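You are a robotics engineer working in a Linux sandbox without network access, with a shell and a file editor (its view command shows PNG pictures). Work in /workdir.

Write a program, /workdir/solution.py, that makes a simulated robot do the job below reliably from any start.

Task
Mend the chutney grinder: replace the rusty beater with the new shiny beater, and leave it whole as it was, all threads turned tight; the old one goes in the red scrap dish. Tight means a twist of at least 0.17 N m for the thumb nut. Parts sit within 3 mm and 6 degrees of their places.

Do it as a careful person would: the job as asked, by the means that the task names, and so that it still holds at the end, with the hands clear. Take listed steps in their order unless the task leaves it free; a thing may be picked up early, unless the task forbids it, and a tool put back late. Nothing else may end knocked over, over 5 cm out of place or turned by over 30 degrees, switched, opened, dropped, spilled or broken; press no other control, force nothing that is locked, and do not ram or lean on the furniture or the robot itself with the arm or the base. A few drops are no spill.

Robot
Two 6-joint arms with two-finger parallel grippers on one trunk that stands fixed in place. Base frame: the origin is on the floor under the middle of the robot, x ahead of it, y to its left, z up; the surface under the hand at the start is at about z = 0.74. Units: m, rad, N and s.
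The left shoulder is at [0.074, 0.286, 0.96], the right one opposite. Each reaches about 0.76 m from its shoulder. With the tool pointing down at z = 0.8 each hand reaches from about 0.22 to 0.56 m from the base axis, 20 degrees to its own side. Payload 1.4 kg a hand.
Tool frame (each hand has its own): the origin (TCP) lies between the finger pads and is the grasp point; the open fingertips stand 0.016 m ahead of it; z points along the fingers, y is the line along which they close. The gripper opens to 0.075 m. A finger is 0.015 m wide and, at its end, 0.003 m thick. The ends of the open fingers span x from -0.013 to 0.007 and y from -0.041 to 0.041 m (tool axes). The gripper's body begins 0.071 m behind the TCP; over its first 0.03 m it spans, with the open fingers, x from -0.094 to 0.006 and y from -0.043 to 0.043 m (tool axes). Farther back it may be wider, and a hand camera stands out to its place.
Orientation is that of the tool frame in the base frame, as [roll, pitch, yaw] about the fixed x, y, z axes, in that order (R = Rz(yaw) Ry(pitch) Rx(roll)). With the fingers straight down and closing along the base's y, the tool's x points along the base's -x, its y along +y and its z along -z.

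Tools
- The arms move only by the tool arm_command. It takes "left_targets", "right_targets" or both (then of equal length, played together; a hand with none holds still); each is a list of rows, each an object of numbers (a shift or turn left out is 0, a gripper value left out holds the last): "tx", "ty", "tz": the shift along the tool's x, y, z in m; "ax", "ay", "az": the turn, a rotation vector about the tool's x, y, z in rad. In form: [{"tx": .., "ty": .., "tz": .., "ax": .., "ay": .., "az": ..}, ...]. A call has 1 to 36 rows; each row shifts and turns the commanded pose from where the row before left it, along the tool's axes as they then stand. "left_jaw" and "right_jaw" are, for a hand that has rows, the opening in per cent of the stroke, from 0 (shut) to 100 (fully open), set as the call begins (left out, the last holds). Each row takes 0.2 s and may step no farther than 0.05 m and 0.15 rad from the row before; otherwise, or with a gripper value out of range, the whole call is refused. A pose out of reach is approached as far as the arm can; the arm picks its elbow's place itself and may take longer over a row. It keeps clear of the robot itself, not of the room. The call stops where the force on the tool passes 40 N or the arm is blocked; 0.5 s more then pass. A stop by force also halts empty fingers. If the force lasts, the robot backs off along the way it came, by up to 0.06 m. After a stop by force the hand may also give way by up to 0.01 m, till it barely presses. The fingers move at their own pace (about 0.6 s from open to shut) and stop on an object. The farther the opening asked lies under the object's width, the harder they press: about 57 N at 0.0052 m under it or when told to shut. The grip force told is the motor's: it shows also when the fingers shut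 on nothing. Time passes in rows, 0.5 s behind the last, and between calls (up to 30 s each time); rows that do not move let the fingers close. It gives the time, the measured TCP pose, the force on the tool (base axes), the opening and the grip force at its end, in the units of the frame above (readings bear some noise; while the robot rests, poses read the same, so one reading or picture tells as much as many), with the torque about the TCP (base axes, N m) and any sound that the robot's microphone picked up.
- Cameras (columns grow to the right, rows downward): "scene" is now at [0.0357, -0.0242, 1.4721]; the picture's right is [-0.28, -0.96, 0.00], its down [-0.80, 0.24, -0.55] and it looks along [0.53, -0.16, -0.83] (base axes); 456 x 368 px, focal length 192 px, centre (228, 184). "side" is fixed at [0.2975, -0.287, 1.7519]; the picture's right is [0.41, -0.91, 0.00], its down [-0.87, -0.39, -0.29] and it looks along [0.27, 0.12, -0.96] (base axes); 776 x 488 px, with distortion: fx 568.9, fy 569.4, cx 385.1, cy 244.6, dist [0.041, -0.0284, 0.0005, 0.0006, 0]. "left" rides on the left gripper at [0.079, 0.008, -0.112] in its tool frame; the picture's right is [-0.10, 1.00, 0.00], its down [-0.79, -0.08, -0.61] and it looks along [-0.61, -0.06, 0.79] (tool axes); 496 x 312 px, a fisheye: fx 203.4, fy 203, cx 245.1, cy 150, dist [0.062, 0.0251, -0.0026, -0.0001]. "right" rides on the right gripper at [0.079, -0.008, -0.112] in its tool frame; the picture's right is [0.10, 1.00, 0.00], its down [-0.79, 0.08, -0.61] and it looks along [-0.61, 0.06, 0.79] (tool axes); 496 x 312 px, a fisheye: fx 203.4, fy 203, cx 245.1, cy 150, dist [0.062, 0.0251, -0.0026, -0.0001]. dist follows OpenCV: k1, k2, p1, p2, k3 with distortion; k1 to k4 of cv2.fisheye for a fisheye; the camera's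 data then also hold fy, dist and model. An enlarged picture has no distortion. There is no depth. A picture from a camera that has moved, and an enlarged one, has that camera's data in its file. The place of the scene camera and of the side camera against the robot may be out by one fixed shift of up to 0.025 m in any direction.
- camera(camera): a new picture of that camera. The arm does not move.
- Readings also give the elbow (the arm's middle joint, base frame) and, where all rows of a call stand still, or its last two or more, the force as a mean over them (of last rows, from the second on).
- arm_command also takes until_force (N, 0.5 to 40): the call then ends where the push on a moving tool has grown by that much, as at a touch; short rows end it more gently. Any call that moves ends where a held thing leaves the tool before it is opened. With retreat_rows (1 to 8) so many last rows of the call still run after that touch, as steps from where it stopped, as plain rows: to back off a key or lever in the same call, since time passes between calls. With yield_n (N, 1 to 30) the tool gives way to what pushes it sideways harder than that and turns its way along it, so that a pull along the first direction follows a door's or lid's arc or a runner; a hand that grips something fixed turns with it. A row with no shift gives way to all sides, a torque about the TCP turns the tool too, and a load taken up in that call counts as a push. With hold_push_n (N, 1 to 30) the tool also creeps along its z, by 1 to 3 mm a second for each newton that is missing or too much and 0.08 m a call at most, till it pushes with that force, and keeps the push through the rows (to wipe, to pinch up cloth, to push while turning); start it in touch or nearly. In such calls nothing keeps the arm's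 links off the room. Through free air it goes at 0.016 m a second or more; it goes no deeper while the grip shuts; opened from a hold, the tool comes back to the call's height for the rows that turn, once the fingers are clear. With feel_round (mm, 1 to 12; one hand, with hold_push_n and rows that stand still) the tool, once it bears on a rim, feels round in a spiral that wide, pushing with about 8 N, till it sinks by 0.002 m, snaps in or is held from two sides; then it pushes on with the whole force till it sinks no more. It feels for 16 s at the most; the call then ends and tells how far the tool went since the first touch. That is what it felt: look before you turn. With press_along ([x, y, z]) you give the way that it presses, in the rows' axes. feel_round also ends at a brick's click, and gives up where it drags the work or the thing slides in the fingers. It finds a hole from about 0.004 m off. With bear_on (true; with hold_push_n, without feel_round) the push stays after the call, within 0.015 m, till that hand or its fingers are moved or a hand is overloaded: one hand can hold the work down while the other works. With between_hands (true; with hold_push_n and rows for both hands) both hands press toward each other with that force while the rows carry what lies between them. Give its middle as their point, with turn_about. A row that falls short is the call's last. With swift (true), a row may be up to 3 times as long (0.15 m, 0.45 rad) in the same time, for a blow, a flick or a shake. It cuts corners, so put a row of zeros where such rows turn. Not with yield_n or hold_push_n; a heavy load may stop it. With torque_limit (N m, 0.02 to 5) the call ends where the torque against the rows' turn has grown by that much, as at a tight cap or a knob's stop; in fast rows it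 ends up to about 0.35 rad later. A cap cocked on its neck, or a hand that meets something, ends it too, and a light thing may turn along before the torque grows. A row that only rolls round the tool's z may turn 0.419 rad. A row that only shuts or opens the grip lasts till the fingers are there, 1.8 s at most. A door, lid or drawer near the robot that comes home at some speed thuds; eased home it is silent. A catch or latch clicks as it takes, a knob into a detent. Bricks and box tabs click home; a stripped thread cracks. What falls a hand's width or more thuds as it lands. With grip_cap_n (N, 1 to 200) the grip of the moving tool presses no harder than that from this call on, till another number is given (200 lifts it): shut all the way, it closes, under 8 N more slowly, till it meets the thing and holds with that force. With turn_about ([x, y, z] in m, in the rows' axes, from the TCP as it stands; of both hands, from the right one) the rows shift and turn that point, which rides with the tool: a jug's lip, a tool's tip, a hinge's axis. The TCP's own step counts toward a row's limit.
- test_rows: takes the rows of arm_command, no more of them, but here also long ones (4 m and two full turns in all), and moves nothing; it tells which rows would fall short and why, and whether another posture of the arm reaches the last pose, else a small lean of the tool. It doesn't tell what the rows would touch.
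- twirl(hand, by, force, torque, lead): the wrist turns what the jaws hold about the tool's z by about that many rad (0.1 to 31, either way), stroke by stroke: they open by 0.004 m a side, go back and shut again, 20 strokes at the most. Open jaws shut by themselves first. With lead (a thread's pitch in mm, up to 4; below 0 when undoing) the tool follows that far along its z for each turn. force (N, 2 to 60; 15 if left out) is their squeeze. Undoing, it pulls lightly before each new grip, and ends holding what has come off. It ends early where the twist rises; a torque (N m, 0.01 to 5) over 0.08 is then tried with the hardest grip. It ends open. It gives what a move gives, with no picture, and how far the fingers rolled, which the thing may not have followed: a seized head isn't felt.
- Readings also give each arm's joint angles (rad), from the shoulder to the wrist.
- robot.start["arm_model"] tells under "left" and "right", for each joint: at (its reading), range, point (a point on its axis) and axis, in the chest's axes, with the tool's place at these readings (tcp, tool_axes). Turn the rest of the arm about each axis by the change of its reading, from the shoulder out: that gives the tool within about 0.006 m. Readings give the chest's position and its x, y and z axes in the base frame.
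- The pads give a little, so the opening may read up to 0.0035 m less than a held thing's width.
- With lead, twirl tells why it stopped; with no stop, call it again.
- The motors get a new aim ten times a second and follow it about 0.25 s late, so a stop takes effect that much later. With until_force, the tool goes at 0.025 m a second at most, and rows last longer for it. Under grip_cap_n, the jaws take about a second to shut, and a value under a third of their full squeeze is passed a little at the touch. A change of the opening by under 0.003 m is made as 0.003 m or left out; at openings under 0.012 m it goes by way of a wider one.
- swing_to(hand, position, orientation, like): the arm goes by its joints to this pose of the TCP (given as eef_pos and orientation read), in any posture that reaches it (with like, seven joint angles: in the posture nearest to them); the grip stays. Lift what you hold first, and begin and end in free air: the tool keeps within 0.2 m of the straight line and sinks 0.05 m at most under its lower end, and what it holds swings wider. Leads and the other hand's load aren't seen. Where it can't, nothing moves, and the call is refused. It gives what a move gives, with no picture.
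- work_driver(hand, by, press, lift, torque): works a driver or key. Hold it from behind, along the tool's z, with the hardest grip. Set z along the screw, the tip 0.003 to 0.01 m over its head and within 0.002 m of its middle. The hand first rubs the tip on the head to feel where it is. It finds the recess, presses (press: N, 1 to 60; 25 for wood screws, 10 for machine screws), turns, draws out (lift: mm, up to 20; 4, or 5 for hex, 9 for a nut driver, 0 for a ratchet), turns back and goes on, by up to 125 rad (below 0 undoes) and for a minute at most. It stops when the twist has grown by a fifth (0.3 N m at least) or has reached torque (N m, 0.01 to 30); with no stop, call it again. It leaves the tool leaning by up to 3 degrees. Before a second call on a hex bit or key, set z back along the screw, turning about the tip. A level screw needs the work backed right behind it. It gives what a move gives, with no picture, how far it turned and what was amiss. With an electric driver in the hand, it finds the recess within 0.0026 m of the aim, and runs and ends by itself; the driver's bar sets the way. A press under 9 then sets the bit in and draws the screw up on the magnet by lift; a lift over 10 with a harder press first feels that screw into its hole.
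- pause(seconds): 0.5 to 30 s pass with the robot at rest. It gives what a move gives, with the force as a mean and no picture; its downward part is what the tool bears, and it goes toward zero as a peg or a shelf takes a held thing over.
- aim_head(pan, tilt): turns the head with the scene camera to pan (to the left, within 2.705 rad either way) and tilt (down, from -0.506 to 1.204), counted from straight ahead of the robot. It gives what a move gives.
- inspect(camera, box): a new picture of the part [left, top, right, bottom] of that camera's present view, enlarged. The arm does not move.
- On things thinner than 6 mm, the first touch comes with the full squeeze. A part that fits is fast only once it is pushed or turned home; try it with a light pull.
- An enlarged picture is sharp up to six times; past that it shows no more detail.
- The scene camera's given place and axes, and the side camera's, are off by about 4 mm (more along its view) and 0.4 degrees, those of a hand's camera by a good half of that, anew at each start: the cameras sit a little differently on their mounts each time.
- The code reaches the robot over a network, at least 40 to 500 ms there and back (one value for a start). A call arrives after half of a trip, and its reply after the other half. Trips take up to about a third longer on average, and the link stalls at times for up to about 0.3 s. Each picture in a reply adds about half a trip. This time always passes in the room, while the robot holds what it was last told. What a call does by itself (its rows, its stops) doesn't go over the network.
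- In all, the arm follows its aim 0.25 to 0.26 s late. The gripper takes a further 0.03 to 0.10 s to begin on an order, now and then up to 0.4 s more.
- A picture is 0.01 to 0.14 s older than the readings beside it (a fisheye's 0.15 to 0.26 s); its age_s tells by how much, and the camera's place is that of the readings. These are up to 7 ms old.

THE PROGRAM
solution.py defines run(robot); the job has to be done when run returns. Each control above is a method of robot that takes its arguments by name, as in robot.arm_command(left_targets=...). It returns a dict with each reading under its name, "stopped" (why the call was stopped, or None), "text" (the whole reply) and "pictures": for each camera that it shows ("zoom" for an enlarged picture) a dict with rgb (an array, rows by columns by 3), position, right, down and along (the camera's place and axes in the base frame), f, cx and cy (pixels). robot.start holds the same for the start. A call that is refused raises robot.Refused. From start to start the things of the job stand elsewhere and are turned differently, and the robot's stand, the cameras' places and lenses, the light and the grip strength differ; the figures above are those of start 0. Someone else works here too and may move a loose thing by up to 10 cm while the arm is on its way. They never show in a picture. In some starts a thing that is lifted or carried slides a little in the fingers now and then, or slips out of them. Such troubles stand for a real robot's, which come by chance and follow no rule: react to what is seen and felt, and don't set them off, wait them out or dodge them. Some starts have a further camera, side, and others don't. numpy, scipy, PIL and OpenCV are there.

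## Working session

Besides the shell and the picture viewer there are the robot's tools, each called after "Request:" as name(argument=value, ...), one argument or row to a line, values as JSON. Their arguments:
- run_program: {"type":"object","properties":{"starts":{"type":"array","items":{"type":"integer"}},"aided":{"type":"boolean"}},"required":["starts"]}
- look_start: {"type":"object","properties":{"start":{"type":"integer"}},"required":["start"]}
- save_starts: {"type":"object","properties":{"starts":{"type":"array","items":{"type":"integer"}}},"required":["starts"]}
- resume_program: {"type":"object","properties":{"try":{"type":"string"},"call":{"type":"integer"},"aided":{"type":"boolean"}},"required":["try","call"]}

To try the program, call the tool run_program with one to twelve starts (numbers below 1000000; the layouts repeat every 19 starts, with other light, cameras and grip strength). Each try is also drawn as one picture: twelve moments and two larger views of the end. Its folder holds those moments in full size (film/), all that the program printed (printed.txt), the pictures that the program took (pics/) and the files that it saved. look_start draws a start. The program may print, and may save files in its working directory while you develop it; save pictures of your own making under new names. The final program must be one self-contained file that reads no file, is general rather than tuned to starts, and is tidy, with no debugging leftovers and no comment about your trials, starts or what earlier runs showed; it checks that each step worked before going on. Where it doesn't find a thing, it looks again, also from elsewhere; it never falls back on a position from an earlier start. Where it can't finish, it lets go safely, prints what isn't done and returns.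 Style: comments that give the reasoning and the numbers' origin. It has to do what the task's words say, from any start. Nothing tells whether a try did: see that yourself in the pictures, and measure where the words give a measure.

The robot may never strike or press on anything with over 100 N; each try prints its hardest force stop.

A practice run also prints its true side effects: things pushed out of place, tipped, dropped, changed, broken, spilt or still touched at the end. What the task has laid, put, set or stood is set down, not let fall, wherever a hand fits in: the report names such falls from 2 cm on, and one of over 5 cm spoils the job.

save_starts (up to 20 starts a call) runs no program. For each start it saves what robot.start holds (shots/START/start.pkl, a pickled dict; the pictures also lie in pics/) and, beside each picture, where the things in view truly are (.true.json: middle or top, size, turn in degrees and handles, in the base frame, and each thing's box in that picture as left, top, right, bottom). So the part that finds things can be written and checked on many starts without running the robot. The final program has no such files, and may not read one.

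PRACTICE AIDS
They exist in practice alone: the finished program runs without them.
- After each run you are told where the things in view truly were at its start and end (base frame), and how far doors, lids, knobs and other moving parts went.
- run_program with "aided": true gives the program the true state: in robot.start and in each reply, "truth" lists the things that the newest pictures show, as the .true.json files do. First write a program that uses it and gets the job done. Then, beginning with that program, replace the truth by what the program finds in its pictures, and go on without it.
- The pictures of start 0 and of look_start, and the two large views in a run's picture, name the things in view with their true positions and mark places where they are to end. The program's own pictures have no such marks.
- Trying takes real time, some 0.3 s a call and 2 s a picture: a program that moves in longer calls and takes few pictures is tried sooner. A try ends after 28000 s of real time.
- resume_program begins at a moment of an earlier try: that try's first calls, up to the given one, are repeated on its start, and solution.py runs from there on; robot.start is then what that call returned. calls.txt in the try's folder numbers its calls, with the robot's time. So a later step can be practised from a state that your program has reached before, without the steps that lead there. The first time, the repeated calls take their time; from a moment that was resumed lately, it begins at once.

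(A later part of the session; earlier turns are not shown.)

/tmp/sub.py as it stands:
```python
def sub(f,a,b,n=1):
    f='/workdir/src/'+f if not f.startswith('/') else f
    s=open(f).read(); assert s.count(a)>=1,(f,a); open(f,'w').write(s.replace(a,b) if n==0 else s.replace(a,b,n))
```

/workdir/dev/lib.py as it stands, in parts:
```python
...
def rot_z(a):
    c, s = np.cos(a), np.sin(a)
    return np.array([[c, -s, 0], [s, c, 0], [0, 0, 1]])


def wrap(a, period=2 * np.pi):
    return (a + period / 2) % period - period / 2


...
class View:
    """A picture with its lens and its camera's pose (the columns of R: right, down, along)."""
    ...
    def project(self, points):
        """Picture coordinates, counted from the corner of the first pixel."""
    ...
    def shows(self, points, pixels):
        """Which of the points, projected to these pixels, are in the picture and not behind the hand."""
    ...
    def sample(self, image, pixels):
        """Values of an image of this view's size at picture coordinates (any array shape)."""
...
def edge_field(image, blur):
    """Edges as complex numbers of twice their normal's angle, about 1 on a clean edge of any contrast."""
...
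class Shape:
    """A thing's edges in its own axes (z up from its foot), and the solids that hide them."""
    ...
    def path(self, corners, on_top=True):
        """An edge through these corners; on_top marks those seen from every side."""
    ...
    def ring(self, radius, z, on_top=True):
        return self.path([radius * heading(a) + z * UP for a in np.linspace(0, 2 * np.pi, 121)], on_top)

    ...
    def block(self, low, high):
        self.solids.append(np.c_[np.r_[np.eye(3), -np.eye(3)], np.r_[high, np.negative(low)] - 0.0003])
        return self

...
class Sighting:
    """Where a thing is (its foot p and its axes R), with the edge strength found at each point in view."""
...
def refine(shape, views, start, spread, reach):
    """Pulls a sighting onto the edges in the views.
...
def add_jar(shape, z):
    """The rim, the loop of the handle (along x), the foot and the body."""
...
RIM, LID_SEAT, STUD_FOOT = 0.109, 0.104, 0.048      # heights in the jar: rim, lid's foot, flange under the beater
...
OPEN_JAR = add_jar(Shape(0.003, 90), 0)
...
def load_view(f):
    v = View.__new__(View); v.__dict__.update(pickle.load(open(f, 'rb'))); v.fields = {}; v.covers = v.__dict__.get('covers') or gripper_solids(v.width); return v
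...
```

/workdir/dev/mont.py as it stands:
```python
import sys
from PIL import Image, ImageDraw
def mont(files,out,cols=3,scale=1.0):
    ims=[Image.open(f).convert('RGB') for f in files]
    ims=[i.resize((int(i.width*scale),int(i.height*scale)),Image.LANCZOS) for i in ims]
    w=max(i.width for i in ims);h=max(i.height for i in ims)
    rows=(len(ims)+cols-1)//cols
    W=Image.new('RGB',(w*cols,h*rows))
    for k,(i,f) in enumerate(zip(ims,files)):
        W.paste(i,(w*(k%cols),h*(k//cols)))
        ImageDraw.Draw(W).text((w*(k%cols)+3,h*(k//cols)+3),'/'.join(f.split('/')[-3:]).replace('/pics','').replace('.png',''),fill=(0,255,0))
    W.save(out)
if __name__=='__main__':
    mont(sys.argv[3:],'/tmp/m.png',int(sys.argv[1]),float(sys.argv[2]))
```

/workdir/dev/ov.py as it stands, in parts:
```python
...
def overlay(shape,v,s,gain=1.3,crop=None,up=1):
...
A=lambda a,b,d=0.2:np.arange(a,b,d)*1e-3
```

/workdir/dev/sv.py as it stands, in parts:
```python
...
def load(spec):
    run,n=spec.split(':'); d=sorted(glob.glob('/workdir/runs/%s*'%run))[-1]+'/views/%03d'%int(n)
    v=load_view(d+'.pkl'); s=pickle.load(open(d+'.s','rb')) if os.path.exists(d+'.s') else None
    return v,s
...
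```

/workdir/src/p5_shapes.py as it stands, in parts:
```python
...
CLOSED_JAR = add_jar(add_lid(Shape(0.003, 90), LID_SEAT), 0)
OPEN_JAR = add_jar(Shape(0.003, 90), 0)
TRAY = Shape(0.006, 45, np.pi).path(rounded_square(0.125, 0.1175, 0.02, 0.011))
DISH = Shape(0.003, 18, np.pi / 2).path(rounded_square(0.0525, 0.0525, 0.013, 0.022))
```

```bash
cd /workdir && awk '/^STEP 12/{f=1} /^STEP 13/{f=0} f' runs/050_start40/out.txt | grep -v "view " | sed 's/fit \[\([0-9.]*\)[^]]*\]/f\1/; s/  */ /g' | awk '/NOTE undo/{g=1} g' | awk '/twist/{h=1} h' | cut -c1-190; for r in runs/050_* runs/046_*; do echo -n "$r "; grep -E "^S r v[0-9]+ lid" $r/out.txt | tail -2 | sed 's/fit \[\([0-9.]*\)[^]]*\]/f\1/; s/  */ /g' | awk '{printf "%s ", $4; for(i=5;i<=NF;i++) if ($i ~ /^[yf]/) printf "%s ", $i; printf "| "}'; echo; done
```

```text
twist 0.39 0.06
 . r t943.0 n3 {'jaw': 51.07} [ 0.4642 -0.0821 0.8377] e [ 1. -0. -0.4] [0.1 0. 0.6] F [-2.1 -0.5 0.3] T [-0.04 0. 0.03] w 0.0383 g 0.1 
 . r t944.2 n3 [ 0.4522 -0.0885 0.8738] e [ 1.2 0.2 -4.3] [0.1 0.2 0.3] F [6.3 2.6 0.3] T [ 0.01 -0.04 0.04] w 0.0383 g 0.0 
 . r t945.0 n1 [ 0.4519 -0.0886 0.8739] e [ 1. 0.1 -4.2] [0.1 0.2 0.3] F [ 3.8 2.5 -0.5] T [ 0.04 -0.05 0.01] w 0.0383 g 0.1 
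S r v73 thumb nut [ 0.4623 -0.0826 0.8209] y-3 t0.3 f0.78 dguess [-1.1 0.6 0.5] dtrue [-3.7 0.4 2.9] y-78 t0
 . r t946.0 n1 {'swing': 1} [ 0.451 -0.0884 0.8749] e [ 0.1 0.3 -3.2] [-0. 0.4 0.3] F [ 0.8 0.4 -2.3] T [ 0.04 -0.07 0.04] w 0.0383 g 0.0 
 . r t949.8 n15 {'jaw': 40.0} [ 0.4468 -0.0909 0.9229] e [ 0.4 0.2 -0.2] [ 0.1 -0. 0.1] F [6.6 3. 1.2] T [0. 0.03 0.01] w 0.0304 g 0.1 
S r v74 jar [ 0.4623 -0.0819 0.7419] y131 t0.3 f0.66 dguess [-0. 0.7 0.8] dtrue [-3. 1.4 2.4] y-4 t0
 . r t951.0 n1 {'swing': 1} [ 0.4467 -0.091 0.9224] e [ 0.3 0.1 -0.7] [0. 0.1 0.1] F [2.7 2. 0.9] T [-0.01 0. 0.02] w 0.0304 g 0.1 
 . r t955.6 n20 {'jaw': 39.07} [ 0.4867 -0.3594 0.8232] e [-1.5 -0.5 1.2] [ 0.1 -0. -0.2] F [-5.7 0.7 -0.2] T [-0.01 0.06 -0.03] w 0.0304 g 0.1 
S r v75 lid [ 0.4879 -0.3579 0.7464] y155 t0.1 f0.89 dguess [-0.4 1. 2.4] dtrue [1.6 2.6 2.4] y1 t0
 . r t957.4 n1 [ 0.4879 -0.3593 0.8018] e [-0. -1.4 2.3] [ 0. -0.2 -0.2] F [ 1.3 -1.6 0.7] T [0. 0.04 0.01] w 0.0304 g 0.2 
 . r t958.8 n4 [ 0.4878 -0.359 0.786 ] e [-0.1 -1.1 1.6] [ 0. -0.1 -0.2] F [-0.4 -0.3 1.4] T [0.01 0. 0.02] w 0.0304 g 0.0 
 . r t959.8 n2 [ 0.4879 -0.3583 0.7856] e [ 0. -0.4 1.2] [ 0. -0.1 -0.1] F [-0.3 -1.1 0.9] T [-0.02 0.03 0.01] w 0.0304 g 0.0 
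 . r t960.8 n2 [ 0.4878 -0.358 0.7837] e [-0.2 -0.1 -0.8] [ 0.1 -0. -0.1] F [ 1.5 -0.4 -0.4] T [-0.01 0.02 -0.02] w 0.0304 g 0.1 
 . r t962.1 n3 {'jaw': 0.0} [ 0.4887 -0.3583 0.7835] e [ 0.7 -0.4 -0.9] [ 0.1 -0. -0.1] F [-4.4 0.6 0.7] T [0. 0.02 0.03] w 0.0133 g 54.9 
 . r t963.3 n3 [ 0.4872 -0.3576 0.7994] e [-0.7 0.3 -5.1] [ 0.1 0.1 -0.1] F [-2.7 0. -1.5] T [ 0. -0.05 0.06] w 0.0133 g 54.9 
 . r t964.3 n1 {'swing': 1} [ 0.4876 -0.3584 0.8014] e [-0.4 -0.5 -3.1] [ 0. 0.1 -0.1] F [ 0.2 1.1 -2.2] T [ 0. -0.03 0. ] w 0.0133 g 55.2 
 . r t968.7 n19 [ 0.4606 -0.0834 0.9136] e [-1.9 -2. 0.3] [-0.3 0.1 0.4] F [1.2 0.5 1. ] T [-0.01 0.02 0.03] w 0.0133 g 54.8 
S r v76 lid* [ 0.464 -0.0794 0.8779] y131 t6.5 f0.72 dguess [0.6 0.6 1. ] dtrue [-1.2 3.5 2.9] y0 t6
 . r t969.8 n1 [ 0.4599 -0.0838 0.9066] e [-1.8 -2.3 -0.8] [-0.4 0.2 0.3] F [ 3.5 1.7 -0.7] T [-0.04 0.02 -0.02] w 0.0133 g 55.1 
 . r t970.8 n2 [ 0.4622 -0.0815 0.908 ] e [ 0.5 -0. 0.5] [-0.2 -0.3 0.3] F [-4.7 -2.6 -1.5] T [ 0.03 -0.06 0.03] w 0.0133 g 55.4 
 . r t972.1 n4 [ 0.463 -0.0811 0.8918] e [1.3 0.4 1.3] [-0.3 0. 0.2] F [-2.7 -1.9 0.3] T [-0.05 -0.02 0. ] w 0.0133 g 55.1 
 . r t973.7 n5 [ 0.4589 -0.085 0.8894] e [ 3.3 1.7 -1.1] [-0.2 -0.3 -0.1] F [6. 2.9 1.2] T [-0.09 0.04 -0.01] w 0.0133 g 55.0 
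 . r t977.1 n14 [ 0.4615 -0.0823 0.8842] e [2.3 1.3 2.5] [ 0.5 -0.4 0.2] F [-5.7 -3.2 -0.2] T [-0.02 0. 0.06] w 0.0133 g 55.1 
 . r t978.5 n4 [ 0.4614 -0.0822 0.8833] e [1.5 0.8 5.1] [ 0.4 -0.3 0.1] F [-2. -1.7 4.5] T [-0.22 0.09 0.04] w 0.0133 g 55.2 
 lid 0.003 0.0021592394403998627 [-2.03 -1.69 4.46] 
 . r t979.9 n4 [ 0.4619 -0.0821 0.8815] e [1.9 0.9 6.3] [ 0.4 -0.3 0.1] F [ 6.1 2.2 10.4] T [-0.41 0.25 0.12] w 0.0133 g 54.7 ['heard: snap']
 lid 0.006 0.00035804379268677966 [ 6.08 2.22 10.36] heard: snap
 . r t980.7 n1 [ 0.4621 -0.0823 0.8826] e [2.2 0.7 1.1] [ 0.3 -0.5 0.1] F [1. 0.9 1.2] T [-0.12 0.18 0.03] w 0.0133 g 54.7 
 . r t982.1 n3 {'jaw': 39.07} [ 0.4626 -0.0823 0.8822] e [2.6 0.7 0.7] [ 0.1 -0.2 0.1] F [-5.3 -2.4 -0.7] T [ 0.05 -0.02 -0.01] w 0.0293 g 0.0 
 . r t983.3 n3 [ 0.4464 -0.0912 0.9241] e [ 0.5 -0.7 -2.3] [ 0. 0.2 -0.1] F [ 4.5 2. -0.1] T [ 0.03 -0.02 -0.04] w 0.0293 g 0.1 
 . r t984.1 n1 [ 0.4463 -0.0911 0.924 ] e [ 0.4 -0.6 -2.4] [ 0. 0.2 -0.1] F [ 2.4 1.3 -0.6] T [ 0.01 -0.03 -0.01] w 0.0293 g 0.1 
S r v77 jar [ 0.4625 -0.0822 0.7428] y136 t0.3 f0.68 dguess [-0.4 -0.2 0.9] dtrue [-2.8 1.1 3.3] y1 t0
runs/050_start11 lid y167 f0.87 y-0 | lid* y134 f0.71 y0 | 
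runs/050_start30 lid y167 f0.89 y-1 | lid* y134 f0.72 y0 | 
runs/050_start40 lid y155 f0.89 y1 | lid* y131 f0.72 y0 | 
runs/050_start46 lid y153 f0.91 y1 | lid* y135 f0.74 y0 | 
runs/050_start47 lid y-173 f0.91 y1 | lid* y136 f0.74 y-0 | 
runs/050_start52 lid y154 f0.94 y1 | lid* y136 f0.72 y1 | 
runs/050_start53 lid y152 f0.94 y0 | lid* y137 f0.77 y0 | 
runs/050_start54 lid y-175 f0.91 y-1 | lid* y136 f0.76 y-1 | 
runs/050_start55 lid* y136 f0.73 y1 | lid* y135 f0.71 y1 | 
runs/050_start56 lid y-155 f0.86 y1 | lid* y137 f0.75 y0 | 
runs/050_start57 lid y157 f0.92 y1 | lid* y136 f0.75 y0 | 
runs/050_start58 lid y179 f0.93 y0 | lid* y135 f0.79 y-0 | 
runs/046_start40 lid y155 f0.87 y1 | lid y155 f0.88 y1 | 
runs/046_start41 lid y169 f0.9 y1 | lid* y135 f0.72 y1 | 
runs/046_start42 lid y167 f0.93 y0 | lid* y133 f0.73 y-0 | 
runs/046_start43 lid y166 f0.89 y1 | lid* y135 f0.73 y0 | 
runs/046_start44 lid y168 f0.9 y0 | lid* y135 f0.71 y0 | 
runs/046_start45 lid y153 f0.9 y0 | lid* y135 f0.73 y0 | 
runs/046_start46 lid* y134 f0.73 y1 | lid* y135 f0.74 y1 | 
runs/046_start47 lid* y134 f0.75 y1 | lid* y171 f0.92 y0 | 
runs/046_start48 lid y168 f0.93 y-0 | lid* y134 f0.77 y-1 | 
runs/046_start49 lid y167 f0.9 y-1 | lid* y134 f0.72 y-0 | 
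runs/046_start50 lid y152 f0.91 y0 | lid* y136 f0.71 y1 | 
runs/046_start51 lid y167 f0.83 y0 | lid* y136 f0.66 y-0 | 
```

```bash
cd /workdir && cat dev/ov.py; cat dev/sv.py; cat dev/devlib.py | head -60; for r in runs/050_* runs/046_*; do echo -n "$r "; grep -E "^S r v[0-9]+ jar .*fit \[[0-9.]*\] " $r/out.txt | sed 's/fit \[\([0-9.]*\)[^]]*\]/f\1/; s/  */ /g' | awk '{printf "%s ", $3; for(i=5;i<=NF;i++) if ($i ~ /^[yf]/) printf "%s ", $i; printf "| "}'; echo; done
```

```text
import sys; sys.path.insert(0,'/workdir/dev')
from lib import *
from PIL import Image
from mont import mont
def V(run,*ns):
    import glob
    d=sorted(glob.glob('/workdir/runs/%s*'%run))[-1]
    return [load_view(d+'/views/%03d.pkl'%n) for n in ns]
_K=[0]
def nudged(views,s):
    import copy
    out=[]
    for v,n in zip(views,s.nudges):
        w=copy.copy(v);w.c=v.c+n*v.f;out.append(w)
    return out
def overlay(shape,v,s,gain=1.3,crop=None,up=1):
    im=np.clip(v.rgb.astype(float)*gain,0,255).astype(np.uint8)
    P=np.zeros((0,3))
    if shape is not None:
        P,_=shape.seen_from((v.p-s.p)@s.R);P=s.p+P@s.R.T
    px=v.project(P);ok=v.shows(P,px)
    if crop:
        c=v.project(s.p+s.R[:,2]*crop[1]);h=int(crop[0]*v.f[0]/np.linalg.norm(s.p-v.p));o=np.rint(c-h).astype(int);up=496/(2*h)
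        im=cv2.warpAffine(im,np.array([[up,0,-o[0]*up+up/2-.5],[0,up,-o[1]*up+up/2-.5]]),(496,496),flags=cv2.INTER_CUBIC);px=(px-o)*up
    for u in px[ok]: cv2.circle(im,tuple(np.rint((u-0.5)*8).astype(int)),9,(0,255,0),-1,cv2.LINE_AA,3)
    _K[0]+=1;f='/tmp/ov%d.png'%_K[0];Image.fromarray(im).save(f);return f
def rzmap(views,s,rs,zs,blur=1.2,half=None):
    out=np.zeros((len(zs),len(rs)));a=np.linspace(0,2*np.pi,90,endpoint=False);cnt=0
    for v in views:
        F=edge_field(v.rgb,blur);F=np.stack([F.real,F.imag],-1).astype(np.float32)
        U=np.stack([np.cos(a),np.sin(a),0*a],1);T=np.stack([-np.sin(a),np.cos(a),0*a],1)
        P=s.p+(rs[None,:,None,None]*U+zs[:,None,None,None]*UP)@s.R.T
        px=v.project(P);t=v.project(P+1e-5*T@s.R.T)-px;t=t@[1,1j];t/=abs(t)
        ok=v.shows(P,px)
        e=v.sample(F,px)@[1,1j];out+=(ok*np.maximum((-e*np.conj(t)**2).real,0)).sum(-1);cnt=cnt+ok.sum(-1)
    return out/np.maximum(cnt,30)
def show_rz(M,rs,zs,name,thr=0.3):
    pk=np.argwhere((M==ndimage.maximum_filter(M,5))&(M>thr));pk=sorted(pk,key=lambda k:-M[tuple(k)])[:10]
    print(name,' '.join('(r%.1f z%.1f %.2f)'%(rs[j]*1e3,zs[i]*1e3,M[i,j]) for i,j in pk))
    f='/tmp/rz_%s.png'%name;Image.fromarray(np.clip(M*300,0,255).astype(np.uint8)[::-1]).resize((len(rs)*400//len(zs),400),Image.NEAREST).save(f);return f
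FREE=np.array([.003,.003,.003,.02,.02,.1])

def go(name,shape,views,near,z,rad,rs=None,zs=None,spread=FREE,step=0.0005,crop=None,fs=None,gs=None,pick=slice(1,4,2),gain=1.3):
    near=np.array(near);t=time.time()
    c=search(shape,views,Sheet(near-rad,near+rad,step),z,count=3);t1=time.time()
    r=[refine(shape,views,s,spread,3*step) for s in c]
    s=max(r,key=lambda s:s.fit);print(name,[round(float(x.fit),2) for x in c],'->',s.p,np.degrees([s.yaw,s.tilt]).round(1),[round(x.fit,2) for x in r],'%.1f %.1f'%(t1-t,time.time()-t1),'nudge',np.abs(s.nudges).max().round(4))
    views=nudged(views,s)
    if rs is not None: gs.append(show_rz(rzmap(views,s,rs,zs),rs,zs,name))
    if fs is not None: fs.extend(overlay(shape,v,s,crop=crop,gain=gain) for v in views[pick])
    s.views=views
    return s
A=lambda a,b,d=0.2:np.arange(a,b,d)*1e-3
# sv.py run:num ... : logged views with the best sighting overlaid -> /tmp/m.png
import sys; sys.path.insert(0,'/workdir/dev')
from ov import *
import lib,glob
def load(spec):
    run,n=spec.split(':'); d=sorted(glob.glob('/workdir/runs/%s*'%run))[-1]+'/views/%03d'%int(n)
    v=load_view(d+'.pkl'); s=pickle.load(open(d+'.s','rb')) if os.path.exists(d+'.s') else None
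    return v,s
if __name__=='__main__':
    fs=[]
    for spec in sys.argv[3:]:
        v,s=load(spec)
        fs.append(overlay(getattr(lib,s['shape']),v,Sighting(s['S'][0]['p'],s['S'][0]['R']),gain=1.3) if s and s['S'] else overlay(None,v,None))
    mont(fs,'/tmp/m.png',int(sys.argv[1]),float(sys.argv[2]))
import os, sys, pickle, time
np.set_printoptions(precision=4, suppress=True, linewidth=220)
_OUT = open('out.txt', 'w', buffering=1) if os.path.exists('.link') else sys.stdout
_NCALL = [0]
def dbg(*a):
    print(*a, file=_OUT)
def log_call(arm, rows, options):
    r = arm.reply; h = arm.hand; p, R = arm.pose()
    if rows:
        with open('cmds.pkl', 'ab') as f: pickle.dump((r['t'], h, None if r['stopped'] else (arm.command, arm.p, arm.R, arm.trim)), f)
    extra = [l for l in r['text'].split('\n') if not l.startswith(('left_', 'right_', 'chest', 'head', 't:')) and 'joints allow' not in l and 'stops so far' not in l]
    dbg('  .', h[0], 't%.1f' % r['t'], 'n%d' % len(rows), {k.replace(h + '_', ''): (round(v, 2) if isinstance(v, float) else v) for k, v in options.items()} or '', p, 'e', ((p - arm.p) * 1000).round(1), np.degrees(turn_of(R @ arm.R.T)).round(1), 'F', arm.force.round(1), 'T', arm.torque, 'w', arm.width, 'g', r[h + '_grip_force'], extra or '')
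_NV = [0]
TRUTH = {}
def log_view(arm, view, T=None):
    _NV[0] += 1
    os.makedirs('views', exist_ok=True)
    view.num = _NV[0]; view.hand = arm.hand; view.width = arm.width; view.truth = {t['name']: t for t in T or []}; TRUTH.update(view.truth)
    pickle.dump(view.__dict__, open('views/%03d.pkl' % _NV[0], 'wb'))
    dbg('  view', _NV[0], arm.hand[0])
def load_view(f):
    v = View.__new__(View); v.__dict__.update(pickle.load(open(f, 'rb'))); v.fields = {}; v.covers = v.__dict__.get('covers') or gripper_solids(v.width); return v
def survey_views(n, hand, run='008'):
    out = []
    for d in pickle.load(open(sorted(__import__('glob').glob('/workdir/runs/*_start%d/cal.pkl' % n))[-1], 'rb'))[hand]['V']:
        v = View.__new__(View); v.__dict__.update(d); v.covers = gripper_solids(0.075); v.fields = {}; out.append(v)
    return out
def truth(robot, names=None, cam='side'):
    r = robot.camera(camera=cam)
    T = {t['name']: t for t in r.get('truth', [])}
    if names:
        dbg('    truth', *[(n, T[n].get('centre'), T[n].get('yaw'), T[n].get('tilt')) for n in names if n in T])
    return T
def cached_arms(robot, f):
    D = pickle.load(open(f, 'rb')); A = {}
    for h in SIDE:
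        a = A[h] = Arm.__new__(Arm); a.robot, a.hand, a.side, a.reply = robot, h, SIDE[h], robot.start
        a.errors = ArmErrors.__new__(ArmErrors); a.errors.__dict__.update(D[h]['E']); a.aim_here(); a.lens = View(pickle.load(open('/workdir/shots/0/start.pkl', 'rb'))['pictures'][h])
    return A
def resume_arms(robot, cal, run):
    A = cached_arms(robot, cal)
    if os.path.exists('/workdir/runs/%s/cmds.pkl' % run):
      with open('/workdir/runs/%s/cmds.pkl' % run, 'rb') as f, open('cmds.pkl', 'ab') as g:
        while True:
            try: e = pickle.load(f)
            except EOFError: break
            if e[0] > robot.start['t'] + 0.05: break
            pickle.dump(e, g); a = A[e[1]]
            if e[2]: a.command, a.p, a.R, a.trim = (e[2] + (np.zeros(3),))[:4]
            else: a.aim_here()
    return A['left'], A['right']
def tr(robot, *names, cam='right'):
    T = truth(robot, None, cam)
    dbg('   T', *['%s %s y%d t%d;' % (n.split()[-1], T[n]['centre'], T[n]['yaw'], T[n]['tilt']) if n in T else n + ' unseen' for n in names], '| hand')
    return T
runs/050_start11 v53 y134 f0.74 y0 | v72 y134 f0.74 y-0 | 
runs/050_start30 v53 y134 f0.72 y-0 | v72 y134 f0.74 y-0 | 
runs/050_start40 v53 y136 f0.68 y1 | v74 y131 f0.66 y-4 | 
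runs/050_start46 v56 y134 f0.74 y0 | v73 y135 f0.74 y1 | 
runs/050_start47 v51 y136 f0.7 y1 | v68 y136 f0.7 y1 | 
runs/050_start52 v51 y136 f0.72 y1 | v70 y136 f0.72 y1 | 
runs/050_start53 v51 y137 f0.74 y-0 | v71 y137 f0.75 y-0 | 
runs/050_start54 v51 y136 f0.73 y-0 | v68 y136 f0.74 y-1 | 
runs/050_start55 v51 y135 f0.73 y1 | v68 y135 f0.73 y0 | 
runs/050_start56 v53 y137 f0.68 y-0 | v73 y137 f0.67 y1 | 
runs/050_start57 v55 y136 f0.74 y1 | v58 y136 f0.73 y1 | v77 y136 f0.74 y1 | 
runs/050_start58 v51 y135 f0.7 y0 | v70 y135 f0.69 y-0 | 
runs/046_start40 
runs/046_start41 v57 y134 f0.72 y0 | v72 y134 f0.75 y0 | 
runs/046_start42 v52 y134 f0.75 y1 | v71 y133 f0.74 y0 | 
runs/046_start43 v50 y135 f0.73 y1 | v65 y135 f0.76 y1 | 
runs/046_start44 v50 y135 f0.74 y1 | v67 y135 f0.76 y0 | 
runs/046_start45 v50 y136 f0.7 y1 | v65 y135 f0.74 y0 | 
runs/046_start46 v50 y135 f0.75 y0 | v53 y135 f0.74 y0 | v68 y135 f0.75 y1 | 
runs/046_start47 v50 y135 f0.71 y1 | v65 y134 f0.7 y1 | 
runs/046_start48 v50 y134 f0.72 y-1 | v65 y134 f0.72 y0 | 
runs/046_start49 v54 y135 f0.75 y1 | v71 y134 f0.74 y-0 | 
runs/046_start50 v57 y135 f0.74 y-0 | v72 y134 f0.74 y0 | 
runs/046_start51 v50 y136 f0.73 y1 | v67 y136 f0.74 y-0 | 
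```

```bash
cd /workdir && cat > /tmp/y1.py <<'EOF'
import sys; sys.path.insert(0,'/workdir/dev')
from sv import *
v,s=load('050_start40:74'); g=s['guess']; S=s['S'][0]
fs=[overlay(None,v,None),overlay(OPEN_JAR,v,Sighting(S['p'],S['R']))]
r=[refine(OPEN_JAR,[v],Sighting(S['p'],rot_z(np.radians(y))),[0.004]*5+[0.1],0.006) for y in np.arange(123,148,2)]
print([(round(np.degrees(x.yaw),1),round(x.evidence,1)) for x in r])
r=[refine(OPEN_JAR,[v],Sighting(S['p'],rot_z(np.radians(y))),[0.002]*3+[0.004]*2+[0.005],0.001) for y in np.arange(126,142,1)]
print([(round(np.degrees(x.yaw),1),round(x.evidence,1)) for x in r])
fs.append(overlay(OPEN_JAR,v,r[9]))
v2,_=load('050_start40:53'); fs.append(overlay(None,v2,None))
mont(fs,'/tmp/m.png',2,1.0)
EOF
python3 /tmp/y1.py
```

```text
[(np.float64(123.3), np.float64(87.3)), (np.float64(125.0), np.float64(85.6)), (np.float64(128.7), np.float64(93.4)), (np.float64(130.9), np.float64(110.7)), (np.float64(130.9), np.float64(110.9)), (np.float64(133.7), np.float64(105.7)), (np.float64(136.1), np.float64(108.5)), (np.float64(136.1), np.float64(108.6)), (np.float64(138.4), np.float64(96.0)), (np.float64(142.5), np.float64(106.5)), (np.float64(142.7), np.float64(106.7)), (np.float64(143.6), np.float64(104.9)), (np.float64(145.9), np.float64(96.9))]
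[(np.float64(126.1), np.float64(84.8)), (np.float64(127.1), np.float64(86.1)), (np.float64(128.2), np.float64(94.1)), (np.float64(128.9), np.float64(92.6)), (np.float64(130.7), np.float64(109.7)), (np.float64(130.9), np.float64(110.9)), (np.float64(132.3), np.float64(100.1)), (np.float64(133.3), np.float64(104.9)), (np.float64(133.8), np.float64(106.1)), (np.float64(135.1), np.float64(104.9)), (np.float64(136.0), np.float64(108.6)), (np.float64(136.8), np.float64(109.8)), (np.float64(138.2), np.float64(94.5)), (np.float64(138.8), np.float64(94.8)), (np.float64(139.9), np.float64(96.2)), (np.float64(141.2), np.float64(98.5))]
```

View /tmp/m.png

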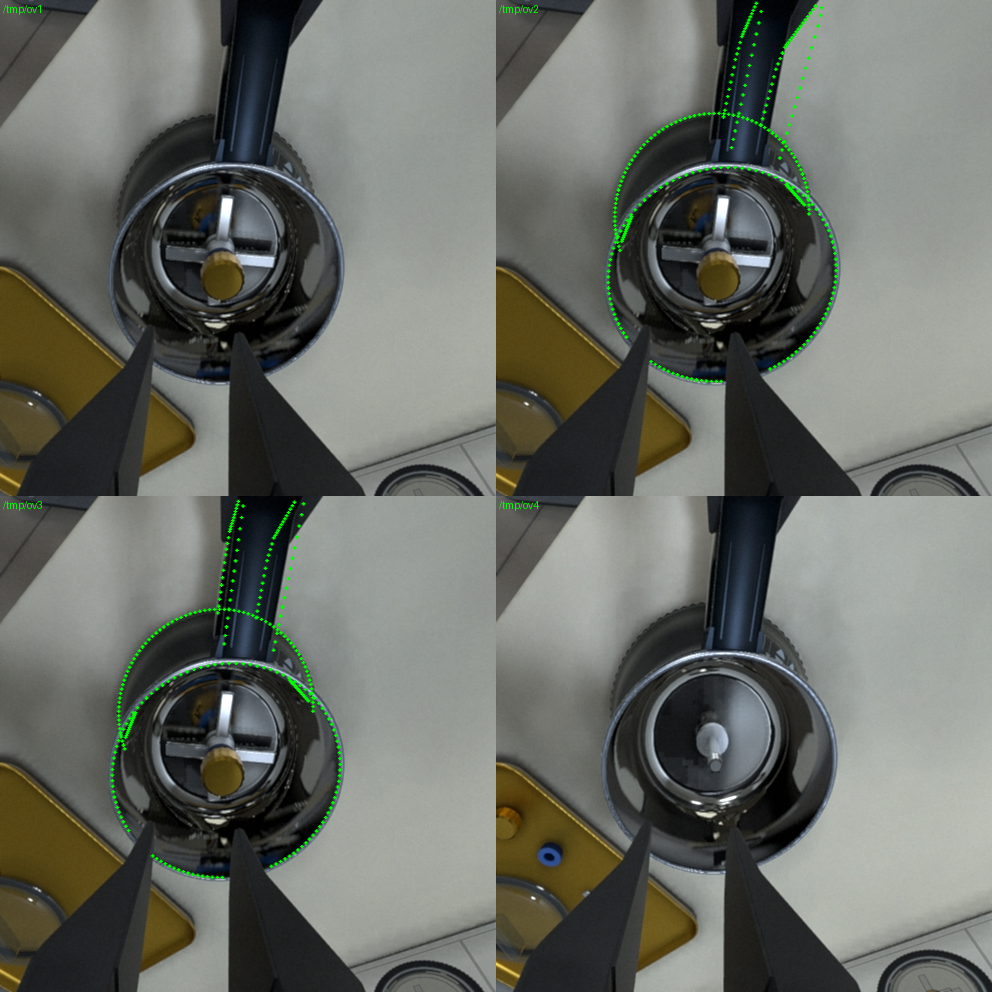

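```bash
cd /workdir && grep -h "NOTE openjar" -B1 runs/045_start22/out.txt | cut -c1-200; cat > /tmp/y2.py <<'EOF'
import sys; sys.path.insert(0,'/workdir/dev')
from sv import *
import re
D=[]
for d in sorted(glob.glob('/workdir/runs/04[56]_*')+glob.glob('/workdir/runs/050_*')):
    L=open(d+'/out.txt').read().split('\n')
    for i,l in enumerate(L):
        m=re.match(r'S r v(\d+) jar .*fit \[[\d.]+\] ',l)
        if m and '045' not in d:
            v=load_view(d+'/views/%03d.pkl'%int(m[1])); s=pickle.load(open(d+'/views/%03d.s'%int(m[1]),'rb'))
            if s['shape']!='OPEN_JAR': continue
            D.append((d[-11:]+':'+m[1],v,Sighting(s['S'][0]['p'],s['S'][0]['R']),np.radians(s['true'][1])))
print(len(D))
pickle.dump([(n,v.__dict__,s.p,s.R,y) for n,v,s,y in D],open('/tmp/open.pkl','wb'))
# yz map
ys=A(-18,18,0.25); zs=A(30,115,0.5); xs=A(66,100,3)
out=0;cnt=0
for n,v,s,y in D:
    R=s.R@rot_z(y-s.yaw) if abs(wrap(y-s.yaw))>0.03 else s.R
    F=edge_field(v.rgb,1.2);F=np.stack([F.real,F.imag],-1).astype(np.float32)
    P=np.stack(np.broadcast_arrays(xs[None,None,:],ys[None,:,None],zs[:,None,None]),-1); P=s.p+P@R.T
    px=v.project(P);t=v.project(P+1e-5*R[:,0])-px;t=t@[1,1j];t/=abs(t);ok=v.shows(P,px)
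    e=v.sample(F,px)@[1,1j];out=out+(ok*np.maximum((-e*np.conj(t)**2).real,0)).sum(-1);cnt=cnt+ok.sum(-1)
M=out/np.maximum(cnt,30)
for z in (0.1065,0.102,0.098):
    k=np.argmin(abs(zs-z)); print(z,[(round(ys[j]*1e3,1),round(M[k,j],2)) for j in range(1,len(ys)-1) if M[k,j]>M[k,j-1] and M[k,j]>M[k,j+1]])
v=D[0][1];s=D[0][2];print((v.p-s.p)@s.R)
EOF
python3 /tmp/y2.py | sed 's/np.float64//g'
```

```text
  . l t562.9 n3 {'jaw': 0.0} [ 0.334  -0.0092  0.8181] e [ 0.3  1.3 -1.9] [0.4 0.3 0.4] F [-0.   0.6 -0.7] T [-0.15 -0.04  0.04] w 0.0211 g 57.0 
NOTE openjar v52 L134.4 J135.0 T136.0 [ 0.4137 -0.0863  0.7412]
--
  . l t885.7 n3 {'jaw': 0.0} [ 0.334  -0.0091  0.8181] e [ 0.3  1.4 -1.9] [0.4 0.4 0.5] F [ 0.2  0.3 -0.5] T [-0.14 -0.15  0.03] w 0.0211 g 57.4 
NOTE openjar v67 L134.4 J135.0 T136.0 [ 0.4132 -0.0864  0.7412]
48
0.1065 [((-16.8), (0.03)), ((-10.2), (0.98)), ((-7.0), (0.81)), ((-5.8), (0.59)), ((-3.3), (0.6)), ((1.8), (0.64)), ((5.5), (0.67)), ((6.5), (0.84)), ((8.5), (0.24)), ((10.0), (0.93)), ((14.8), (0.36))]
0.102 [((-17.2), (0.03)), ((-12.8), (0.07)), ((-10.8), (0.99)), ((-7.2), (0.81)), ((-6.2), (0.59)), ((-3.5), (0.61)), ((1.2), (0.64)), ((5.2), (0.69)), ((6.5), (0.86)), ((8.2), (0.24)), ((10.2), (0.93)), ((14.8), (0.37))]
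0.098 [((-17.8), (0.03)), ((-13.0), (0.07)), ((-11.0), (1.0)), ((-7.8), (0.81)), ((-6.5), (0.6)), ((-3.8), (0.61)), ((1.2), (0.64)), ((5.2), (0.69)), ((6.5), (0.83)), ((8.2), (0.23)), ((10.2), (0.93)), ((14.8), (0.36))]
[0.0814 0.0095 0.2937]
```

```bash
cd /workdir && cat > /tmp/y3.py <<'EOF'
import sys; sys.path.insert(0,'/workdir/dev')
from sv import *
from multiprocessing import Pool
D=[]
for n,d,p,R,y in pickle.load(open('/tmp/open.pkl','rb')):
    v=View.__new__(View); v.__dict__.update(d); v.fields={}; D.append((n,v,Sighting(p,R),y))
def base(): return add_jar(Shape(0.003,90),0)
def lines(s,ys,z=0.1065,x0=0.064,x1=0.104):
    for y in ys:
        for k in (1,-1): s.path([(x0,k*y,z),(x1,k*y,z)])
    return s
M={'now':base(),
   'block':base().block((0.06,-0.0105,0.097),(0.11,0.0105,0.106)),
   'inner':lines(base(),[0.00675]),
   'both':lines(base().block((0.06,-0.0105,0.097),(0.11,0.0105,0.106)),[0.00675]),
   'bare':lines(Shape(0.003,90).ring(0.0575,0.109),[0.0101,0.00675]),
   'bare2':lines(Shape(0.003,90).ring(0.0575,0.109),[0.0101]),
}
def f(i):
    n,v,s,y=D[i]; o=[]
    for k,sh in M.items():
        r=[refine(sh,[v],Sighting(s.p,rot_z(y+0.01+off)),[0.004]*5+[0.1],0.006) for off in np.arange(-6,7)*0.035]
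        e=np.array([np.degrees(wrap(x.yaw-y)) for x in r]); ev=np.array([x.evidence for x in r])
        good=np.abs(e-0.4)<1.8
        o.append((e[ev.argmax()], ev[good].max()-ev[~good].max() if good.any() else -99, r[ev.argmax()].fit, np.linalg.norm((r[ev.argmax()].p+RIM*r[ev.argmax()].R[:,2]-s.p-RIM*s.R[:,2]))*1e3))
    return o
with Pool(8) as P: O=np.array(P.map(f,range(len(D))))
for j,k in enumerate(M):
    print(k,'err mean %.2f sd %.2f max %.1f'%(O[:,j,0].mean(),O[:,j,0].std(),np.abs(O[:,j,0]).max()),'margin min',np.sort(O[:,j,1])[:5].round(1),'med %.1f'%np.median(O[:,j,1]),'fit %.2f..%.2f'%(O[:,j,2].min(),O[:,j,2].max()),'dpos max %.1f'%O[:,j,3].max())
EOF
nproc; time python3 /tmp/y3.py
```

```text
2
now err mean 0.20 sd 0.81 max 4.1 margin min [-2.2  1.6  3.5  4.9  9.1] med 14.0 fit 0.66..0.76 dpos max 0.0
block err mean 0.26 sd 0.54 max 1.2 margin min [1.6 2.8 2.9 3.1 3.1] med 6.4 fit 0.71..0.79 dpos max 0.3
inner err mean 0.25 sd 0.53 max 1.1 margin min [12.  12.1 12.8 13.9 15.6] med 22.5 fit 0.67..0.77 dpos max 0.3
both err mean 0.21 sd 0.54 max 1.2 margin min [5.9 8.7 9.  9.4 9.4] med 13.0 fit 0.72..0.80 dpos max 0.3
bare err mean 0.23 sd 0.55 max 1.3 margin min [12.1 12.1 13.  13.3 13.3] med 15.5 fit 0.86..0.91 dpos max 0.8
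bare2 err mean 0.28 sd 0.56 max 1.4 margin min [7.2 7.8 8.7 8.9 9. ] med 10.7 fit 0.84..0.92 dpos max 0.7
real	0m19.879s
user	0m37.105s
sys	0m0.468s
```

```bash
cd /workdir && cat > /tmp/ed3.py <<'EOF'
import sys; sys.path.insert(0, '/workdir/dev')
from sub import sub
sub('p5_shapes.py', '''OPEN_JAR = add_jar(Shape(0.003, 90), 0)
''', '''OPEN_JAR = add_jar(Shape(0.003, 90), 0)
for edge in (0.00675, -0.00675):        # without the lid's tab over it, the flat of the handle's top shows too
    OPEN_JAR.path([(0.064, edge, 0.1065), (0.104, edge, 0.1065)])
''')
EOF
python3 /tmp/ed3.py; for r in runs/050_start{53,56,47,55,30}; do echo == $r; awk '/^STEP 2/{f=1} /^STEP 3/{f=0} /^STEP 13/{f=1} f' $r/out.txt | grep -E "^(S|STEP|jar)" | sed 's/fit \[\([0-9.]*\)[^]]*\]/f\1/; s/  */ /g' | cut -c1-170; done
```

```text
== runs/050_start53
STEP 2 bring the jar between the hands t129.5 cpu 43
jar move right False 3.141592653589793 0.25 [ 0.413 -0.0045 0. ] -2.0286731182796025 -> [ 0.41 -0.09 0. ] -3.9618974020271276
S r v29 jar [ 0.414 -0.0054 0.7411] y-116 t0.6 f0.8 dguess [ 1. -0.9 1.1] dtrue [-2. -0.1 1.6] y-0 t0
S r v30 jar [ 0.412 -0.089 0.7418] y135 t0.2 f0.77 dguess [0.1 0.3 1.8] dtrue [-2.3 1.3 2.3] y-0 t0
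STEP 13 put the jar back t942.8 cpu 68
jar move right False 3.141592653589793 0.25 [ 0.4145 -0.0842 0. ] -3.8932689004620786 -> [ 0.414 -0.0054 0. ] -2.0258262926419115
S r v75 jar [ 0.4165 -0.0852 0.7416] y137 t0.1 f0.77 dguess [ 2. -1. 0.2] dtrue [-2.4 0.5 2.1] y-0 t0
S r v76 jar [ 0.4141 -0.0109 0.742 ] y-117 t0.5 f0.79 dguess [ 0.6 -1.8 2. ] dtrue [-3.4 2.6 2.5] y0 t0
== runs/050_start56
STEP 2 bring the jar between the hands t153.2 cpu 46
jar move left False 0 0.5 [0.5081 0.1157 0. ] -1.3809021570949214 -> [0.4805 0.0128 0. ] -1.5959850941726053
S l v29 jar [0.5106 0.1085 0.7416] y-80 t0.4 f0.74 dguess [ 2.5 -7.1 1.6] dtrue [-3. -8. 2.1] y-1 t0
S l v30 jar [0.4829 0.0178 0.7418] y-91 t0.5 f0.71 dguess [2.1 1.5 1.8] dtrue [-3.1 -9.2 2.3] y-1 t0
jar move right False 3.141592653589793 0.5 [0.4829 0.0178 0. ] -1.5836097512553038 -> [ 0.4528 -0.09 0. ] -3.961897402027128
S r v31 jar [0.4801 0.0293 0.7424] y-93 t0.3 f0.67 dguess [-2.8 11.4 0.6] dtrue [-5.9 2.3 2.9] y-3 t0
S r v32 jar [ 0.454 -0.0854 0.7426] y135 t0.3 f0.72 dguess [0.6 2.3 2.6] dtrue [-0.3 0.9 3.1] y-0 t0
STEP 13 put the jar back t1131.1 cpu 77
jar move right False 3.141592653589793 0.25 [ 0.4546 -0.0805 0. ] -3.896258483382137 -> [ 0.4546 -0.0805 0. ] -1.3892774926873925
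S r v77 jar [ 0.4564 -0.0821 0.7427] y136 t0.1 f0.74 dguess [ 1.8 -1.6 0.4] dtrue [-1.1 0.8 3.2] y0 t0
S r v78 jar [ 0.4555 -0.0835 0.7421] y-80 t0.5 f0.73 dguess [-1.3 -1.7 2.1] dtrue [-3.5 -0.1 2.6] y-0 t0
jar move left False 0 0.5 [ 0.4555 -0.0835 0. ] -1.4007845030285293 -> [0.5106 0.1085 0. ] -1.3892774926873925
S l v79 jar [ 0.4557 -0.0919 0.7444] y-81 t0.2 f0.65 dguess [ 0.1 -8.5 2.3] dtrue [-3.3 -8.6 4.9] y-1 t0
S l v80 jar [0.5104 0.1024 0.7423] y-80 t0.5 f0.72 dguess [ 0.5 -0. 2.3] dtrue [-1.2 -6.2 2.8] y-1 t0
== runs/050_start47
STEP 2 bring the jar between the hands t162.2 cpu 45
jar move right False 3.141592653589793 0.0 [ 0.3852 -0.0134 0. ] -0.38942560966687756 -> [ 0.41 -0.09 0. ] -3.961897402027128
S r v29 jar [ 0.3866 -0.0116 0.7404] y-25 t0.6 f0.66 dguess [1.3 1.8 0.4] dtrue [-3.1 6.8 0.9] y-3 t0
S r v30 jar [ 0.408 -0.0914 0.7422] y135 t0.4 f0.74 dguess [-0.5 -1.1 2.2] dtrue [-3. 6.1 2.7] y1 t0
STEP 13 put the jar back t1127.9 cpu 69
jar move right False 3.141592653589793 0.0 [ 0.4088 -0.0882 0. ] -3.9071753228668693 -> [ 0.3866 -0.0116 0. ] -0.4299602214403051
S r v72 jar [ 0.4091 -0.0889 0.7417] y136 t0.4 f0.77 dguess [ 0.3 -0.6 -0. ] dtrue [-4.2 6.4 2.2] y1 t0
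S r v73 jar [ 0.3893 -0.0118 0.7409] y-25 t0.7 f0.71 dguess [ 1.1 -0.4 0.9] dtrue [-3. 7.2 1.4] y1 t0
== runs/050_start55
STEP 2 bring the jar between the hands t143.7 cpu 46
jar move right False 3.141592653589793 0.25 [ 0.4092 -0.0154 0. ] -1.3619841384768638 -> [ 0.41 -0.09 0. ] -3.961897402027128
S r v29 jar [ 0.41 -0.0153 0.7419] y-81 t0.4 f0.72 dguess [0.8 0.1 1.9] dtrue [-5.2 5.2 2.4] y-3 t0
S r v30 jar [ 0.4122 -0.0931 0.7422] y131 t0.2 f0.71 dguess [ 0.8 -2.6 2.2] dtrue [-3.5 5.7 2.7] y-2 t0
STEP 13 put the jar back t1065.5 cpu 71
jar move right False 3.141592653589793 0.25 [ 0.4142 -0.0911 0. ] -3.924224278657214 -> [ 0.41 -0.0153 0. ] -1.4127128445363604
S r v73 jar [ 0.4151 -0.092 0.7425] y132 t0.1 f0.73 dguess [ 1. -0.9 0.3] dtrue [-2.8 5.5 3. ] y-2 t0
S r v74 jar [ 0.41 -0.0182 0.7427] y-83 t0.4 f0.71 dguess [-0.9 -1.5 2.7] dtrue [-5.8 7.1 3.2] y-1 t0
== runs/050_start30
STEP 2 bring the jar between the hands t149.8 cpu 43
jar move left False 0 0.5 [0.4907 0.0744 0. ] -0.9391029669383797 -> [0.4638 0.0196 0. ] -1.442902039453171
S l v29 jar [0.4935 0.0816 0.7414] y-55 t0.7 f0.75 dguess [2.9 7.1 1.4] dtrue [1.1 6. 1.9] y-1 t0
S l v30 jar [0.4681 0.0259 0.7421] y-82 t0.6 f0.72 dguess [2.3 3.3 2.1] dtrue [0.7 6.2 2.6] y-1 t0
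jar move right False 3.141592653589793 0.5 [0.4681 0.0259 0. ] -1.4249578850742046 -> [ 0.41 -0.09 0. ] -3.961897402027128
S r v31 jar [0.4643 0.0208 0.7419] y-81 t0.3 f0.71 dguess [-3.8 -5.1 -0.2] dtrue [-3.1 1.1 2.4] y-0 t0
S r v32 jar [ 0.4104 -0.0883 0.7419] y134 t0.1 f0.71 dguess [0.1 1.3 1.9] dtrue [-0.6 -0.7 2.4] y-0 t0
STEP 13 put the jar back t1106.3 cpu 73
jar move right False 3.141592653589793 0.0 [ 0.4113 -0.083 0. ] -3.9497486728789553 -> [ 0.4113 -0.083 0. ] -1.4517642272748428
S r v76 jar [ 0.4119 -0.0843 0.7416] y134 t0.5 f0.72 dguess [ 0.5 -1.3 -0.6] dtrue [-3.1 -0.8 2.1] y-0 t0
S r v77 jar [ 0.4118 -0.0872 0.7421] y-85 t0.6 f0.78 dguess [ 0.4 -2.2 2.1] dtrue [-1.8 -0. 2.6] y-1 t0
jar move left False 0 0.5 [ 0.4118 -0.0872 0. ] -1.4749188525372068 -> [0.4935 0.0816 0. ] -0.9521673381540201
S l v78 jar [ 0.4153 -0.0823 0.7428] y-85 t0.7 f0.69 dguess [3.6 4.8 0.7] dtrue [1.7 4.8 3.3] y-1 t0
S l v79 jar [0.492 0.0768 0.7419] y-55 t0.6 f0.75 dguess [-0.2 0. 1.9] dtrue [2.2 7.9 2.4] y-0 t0
```

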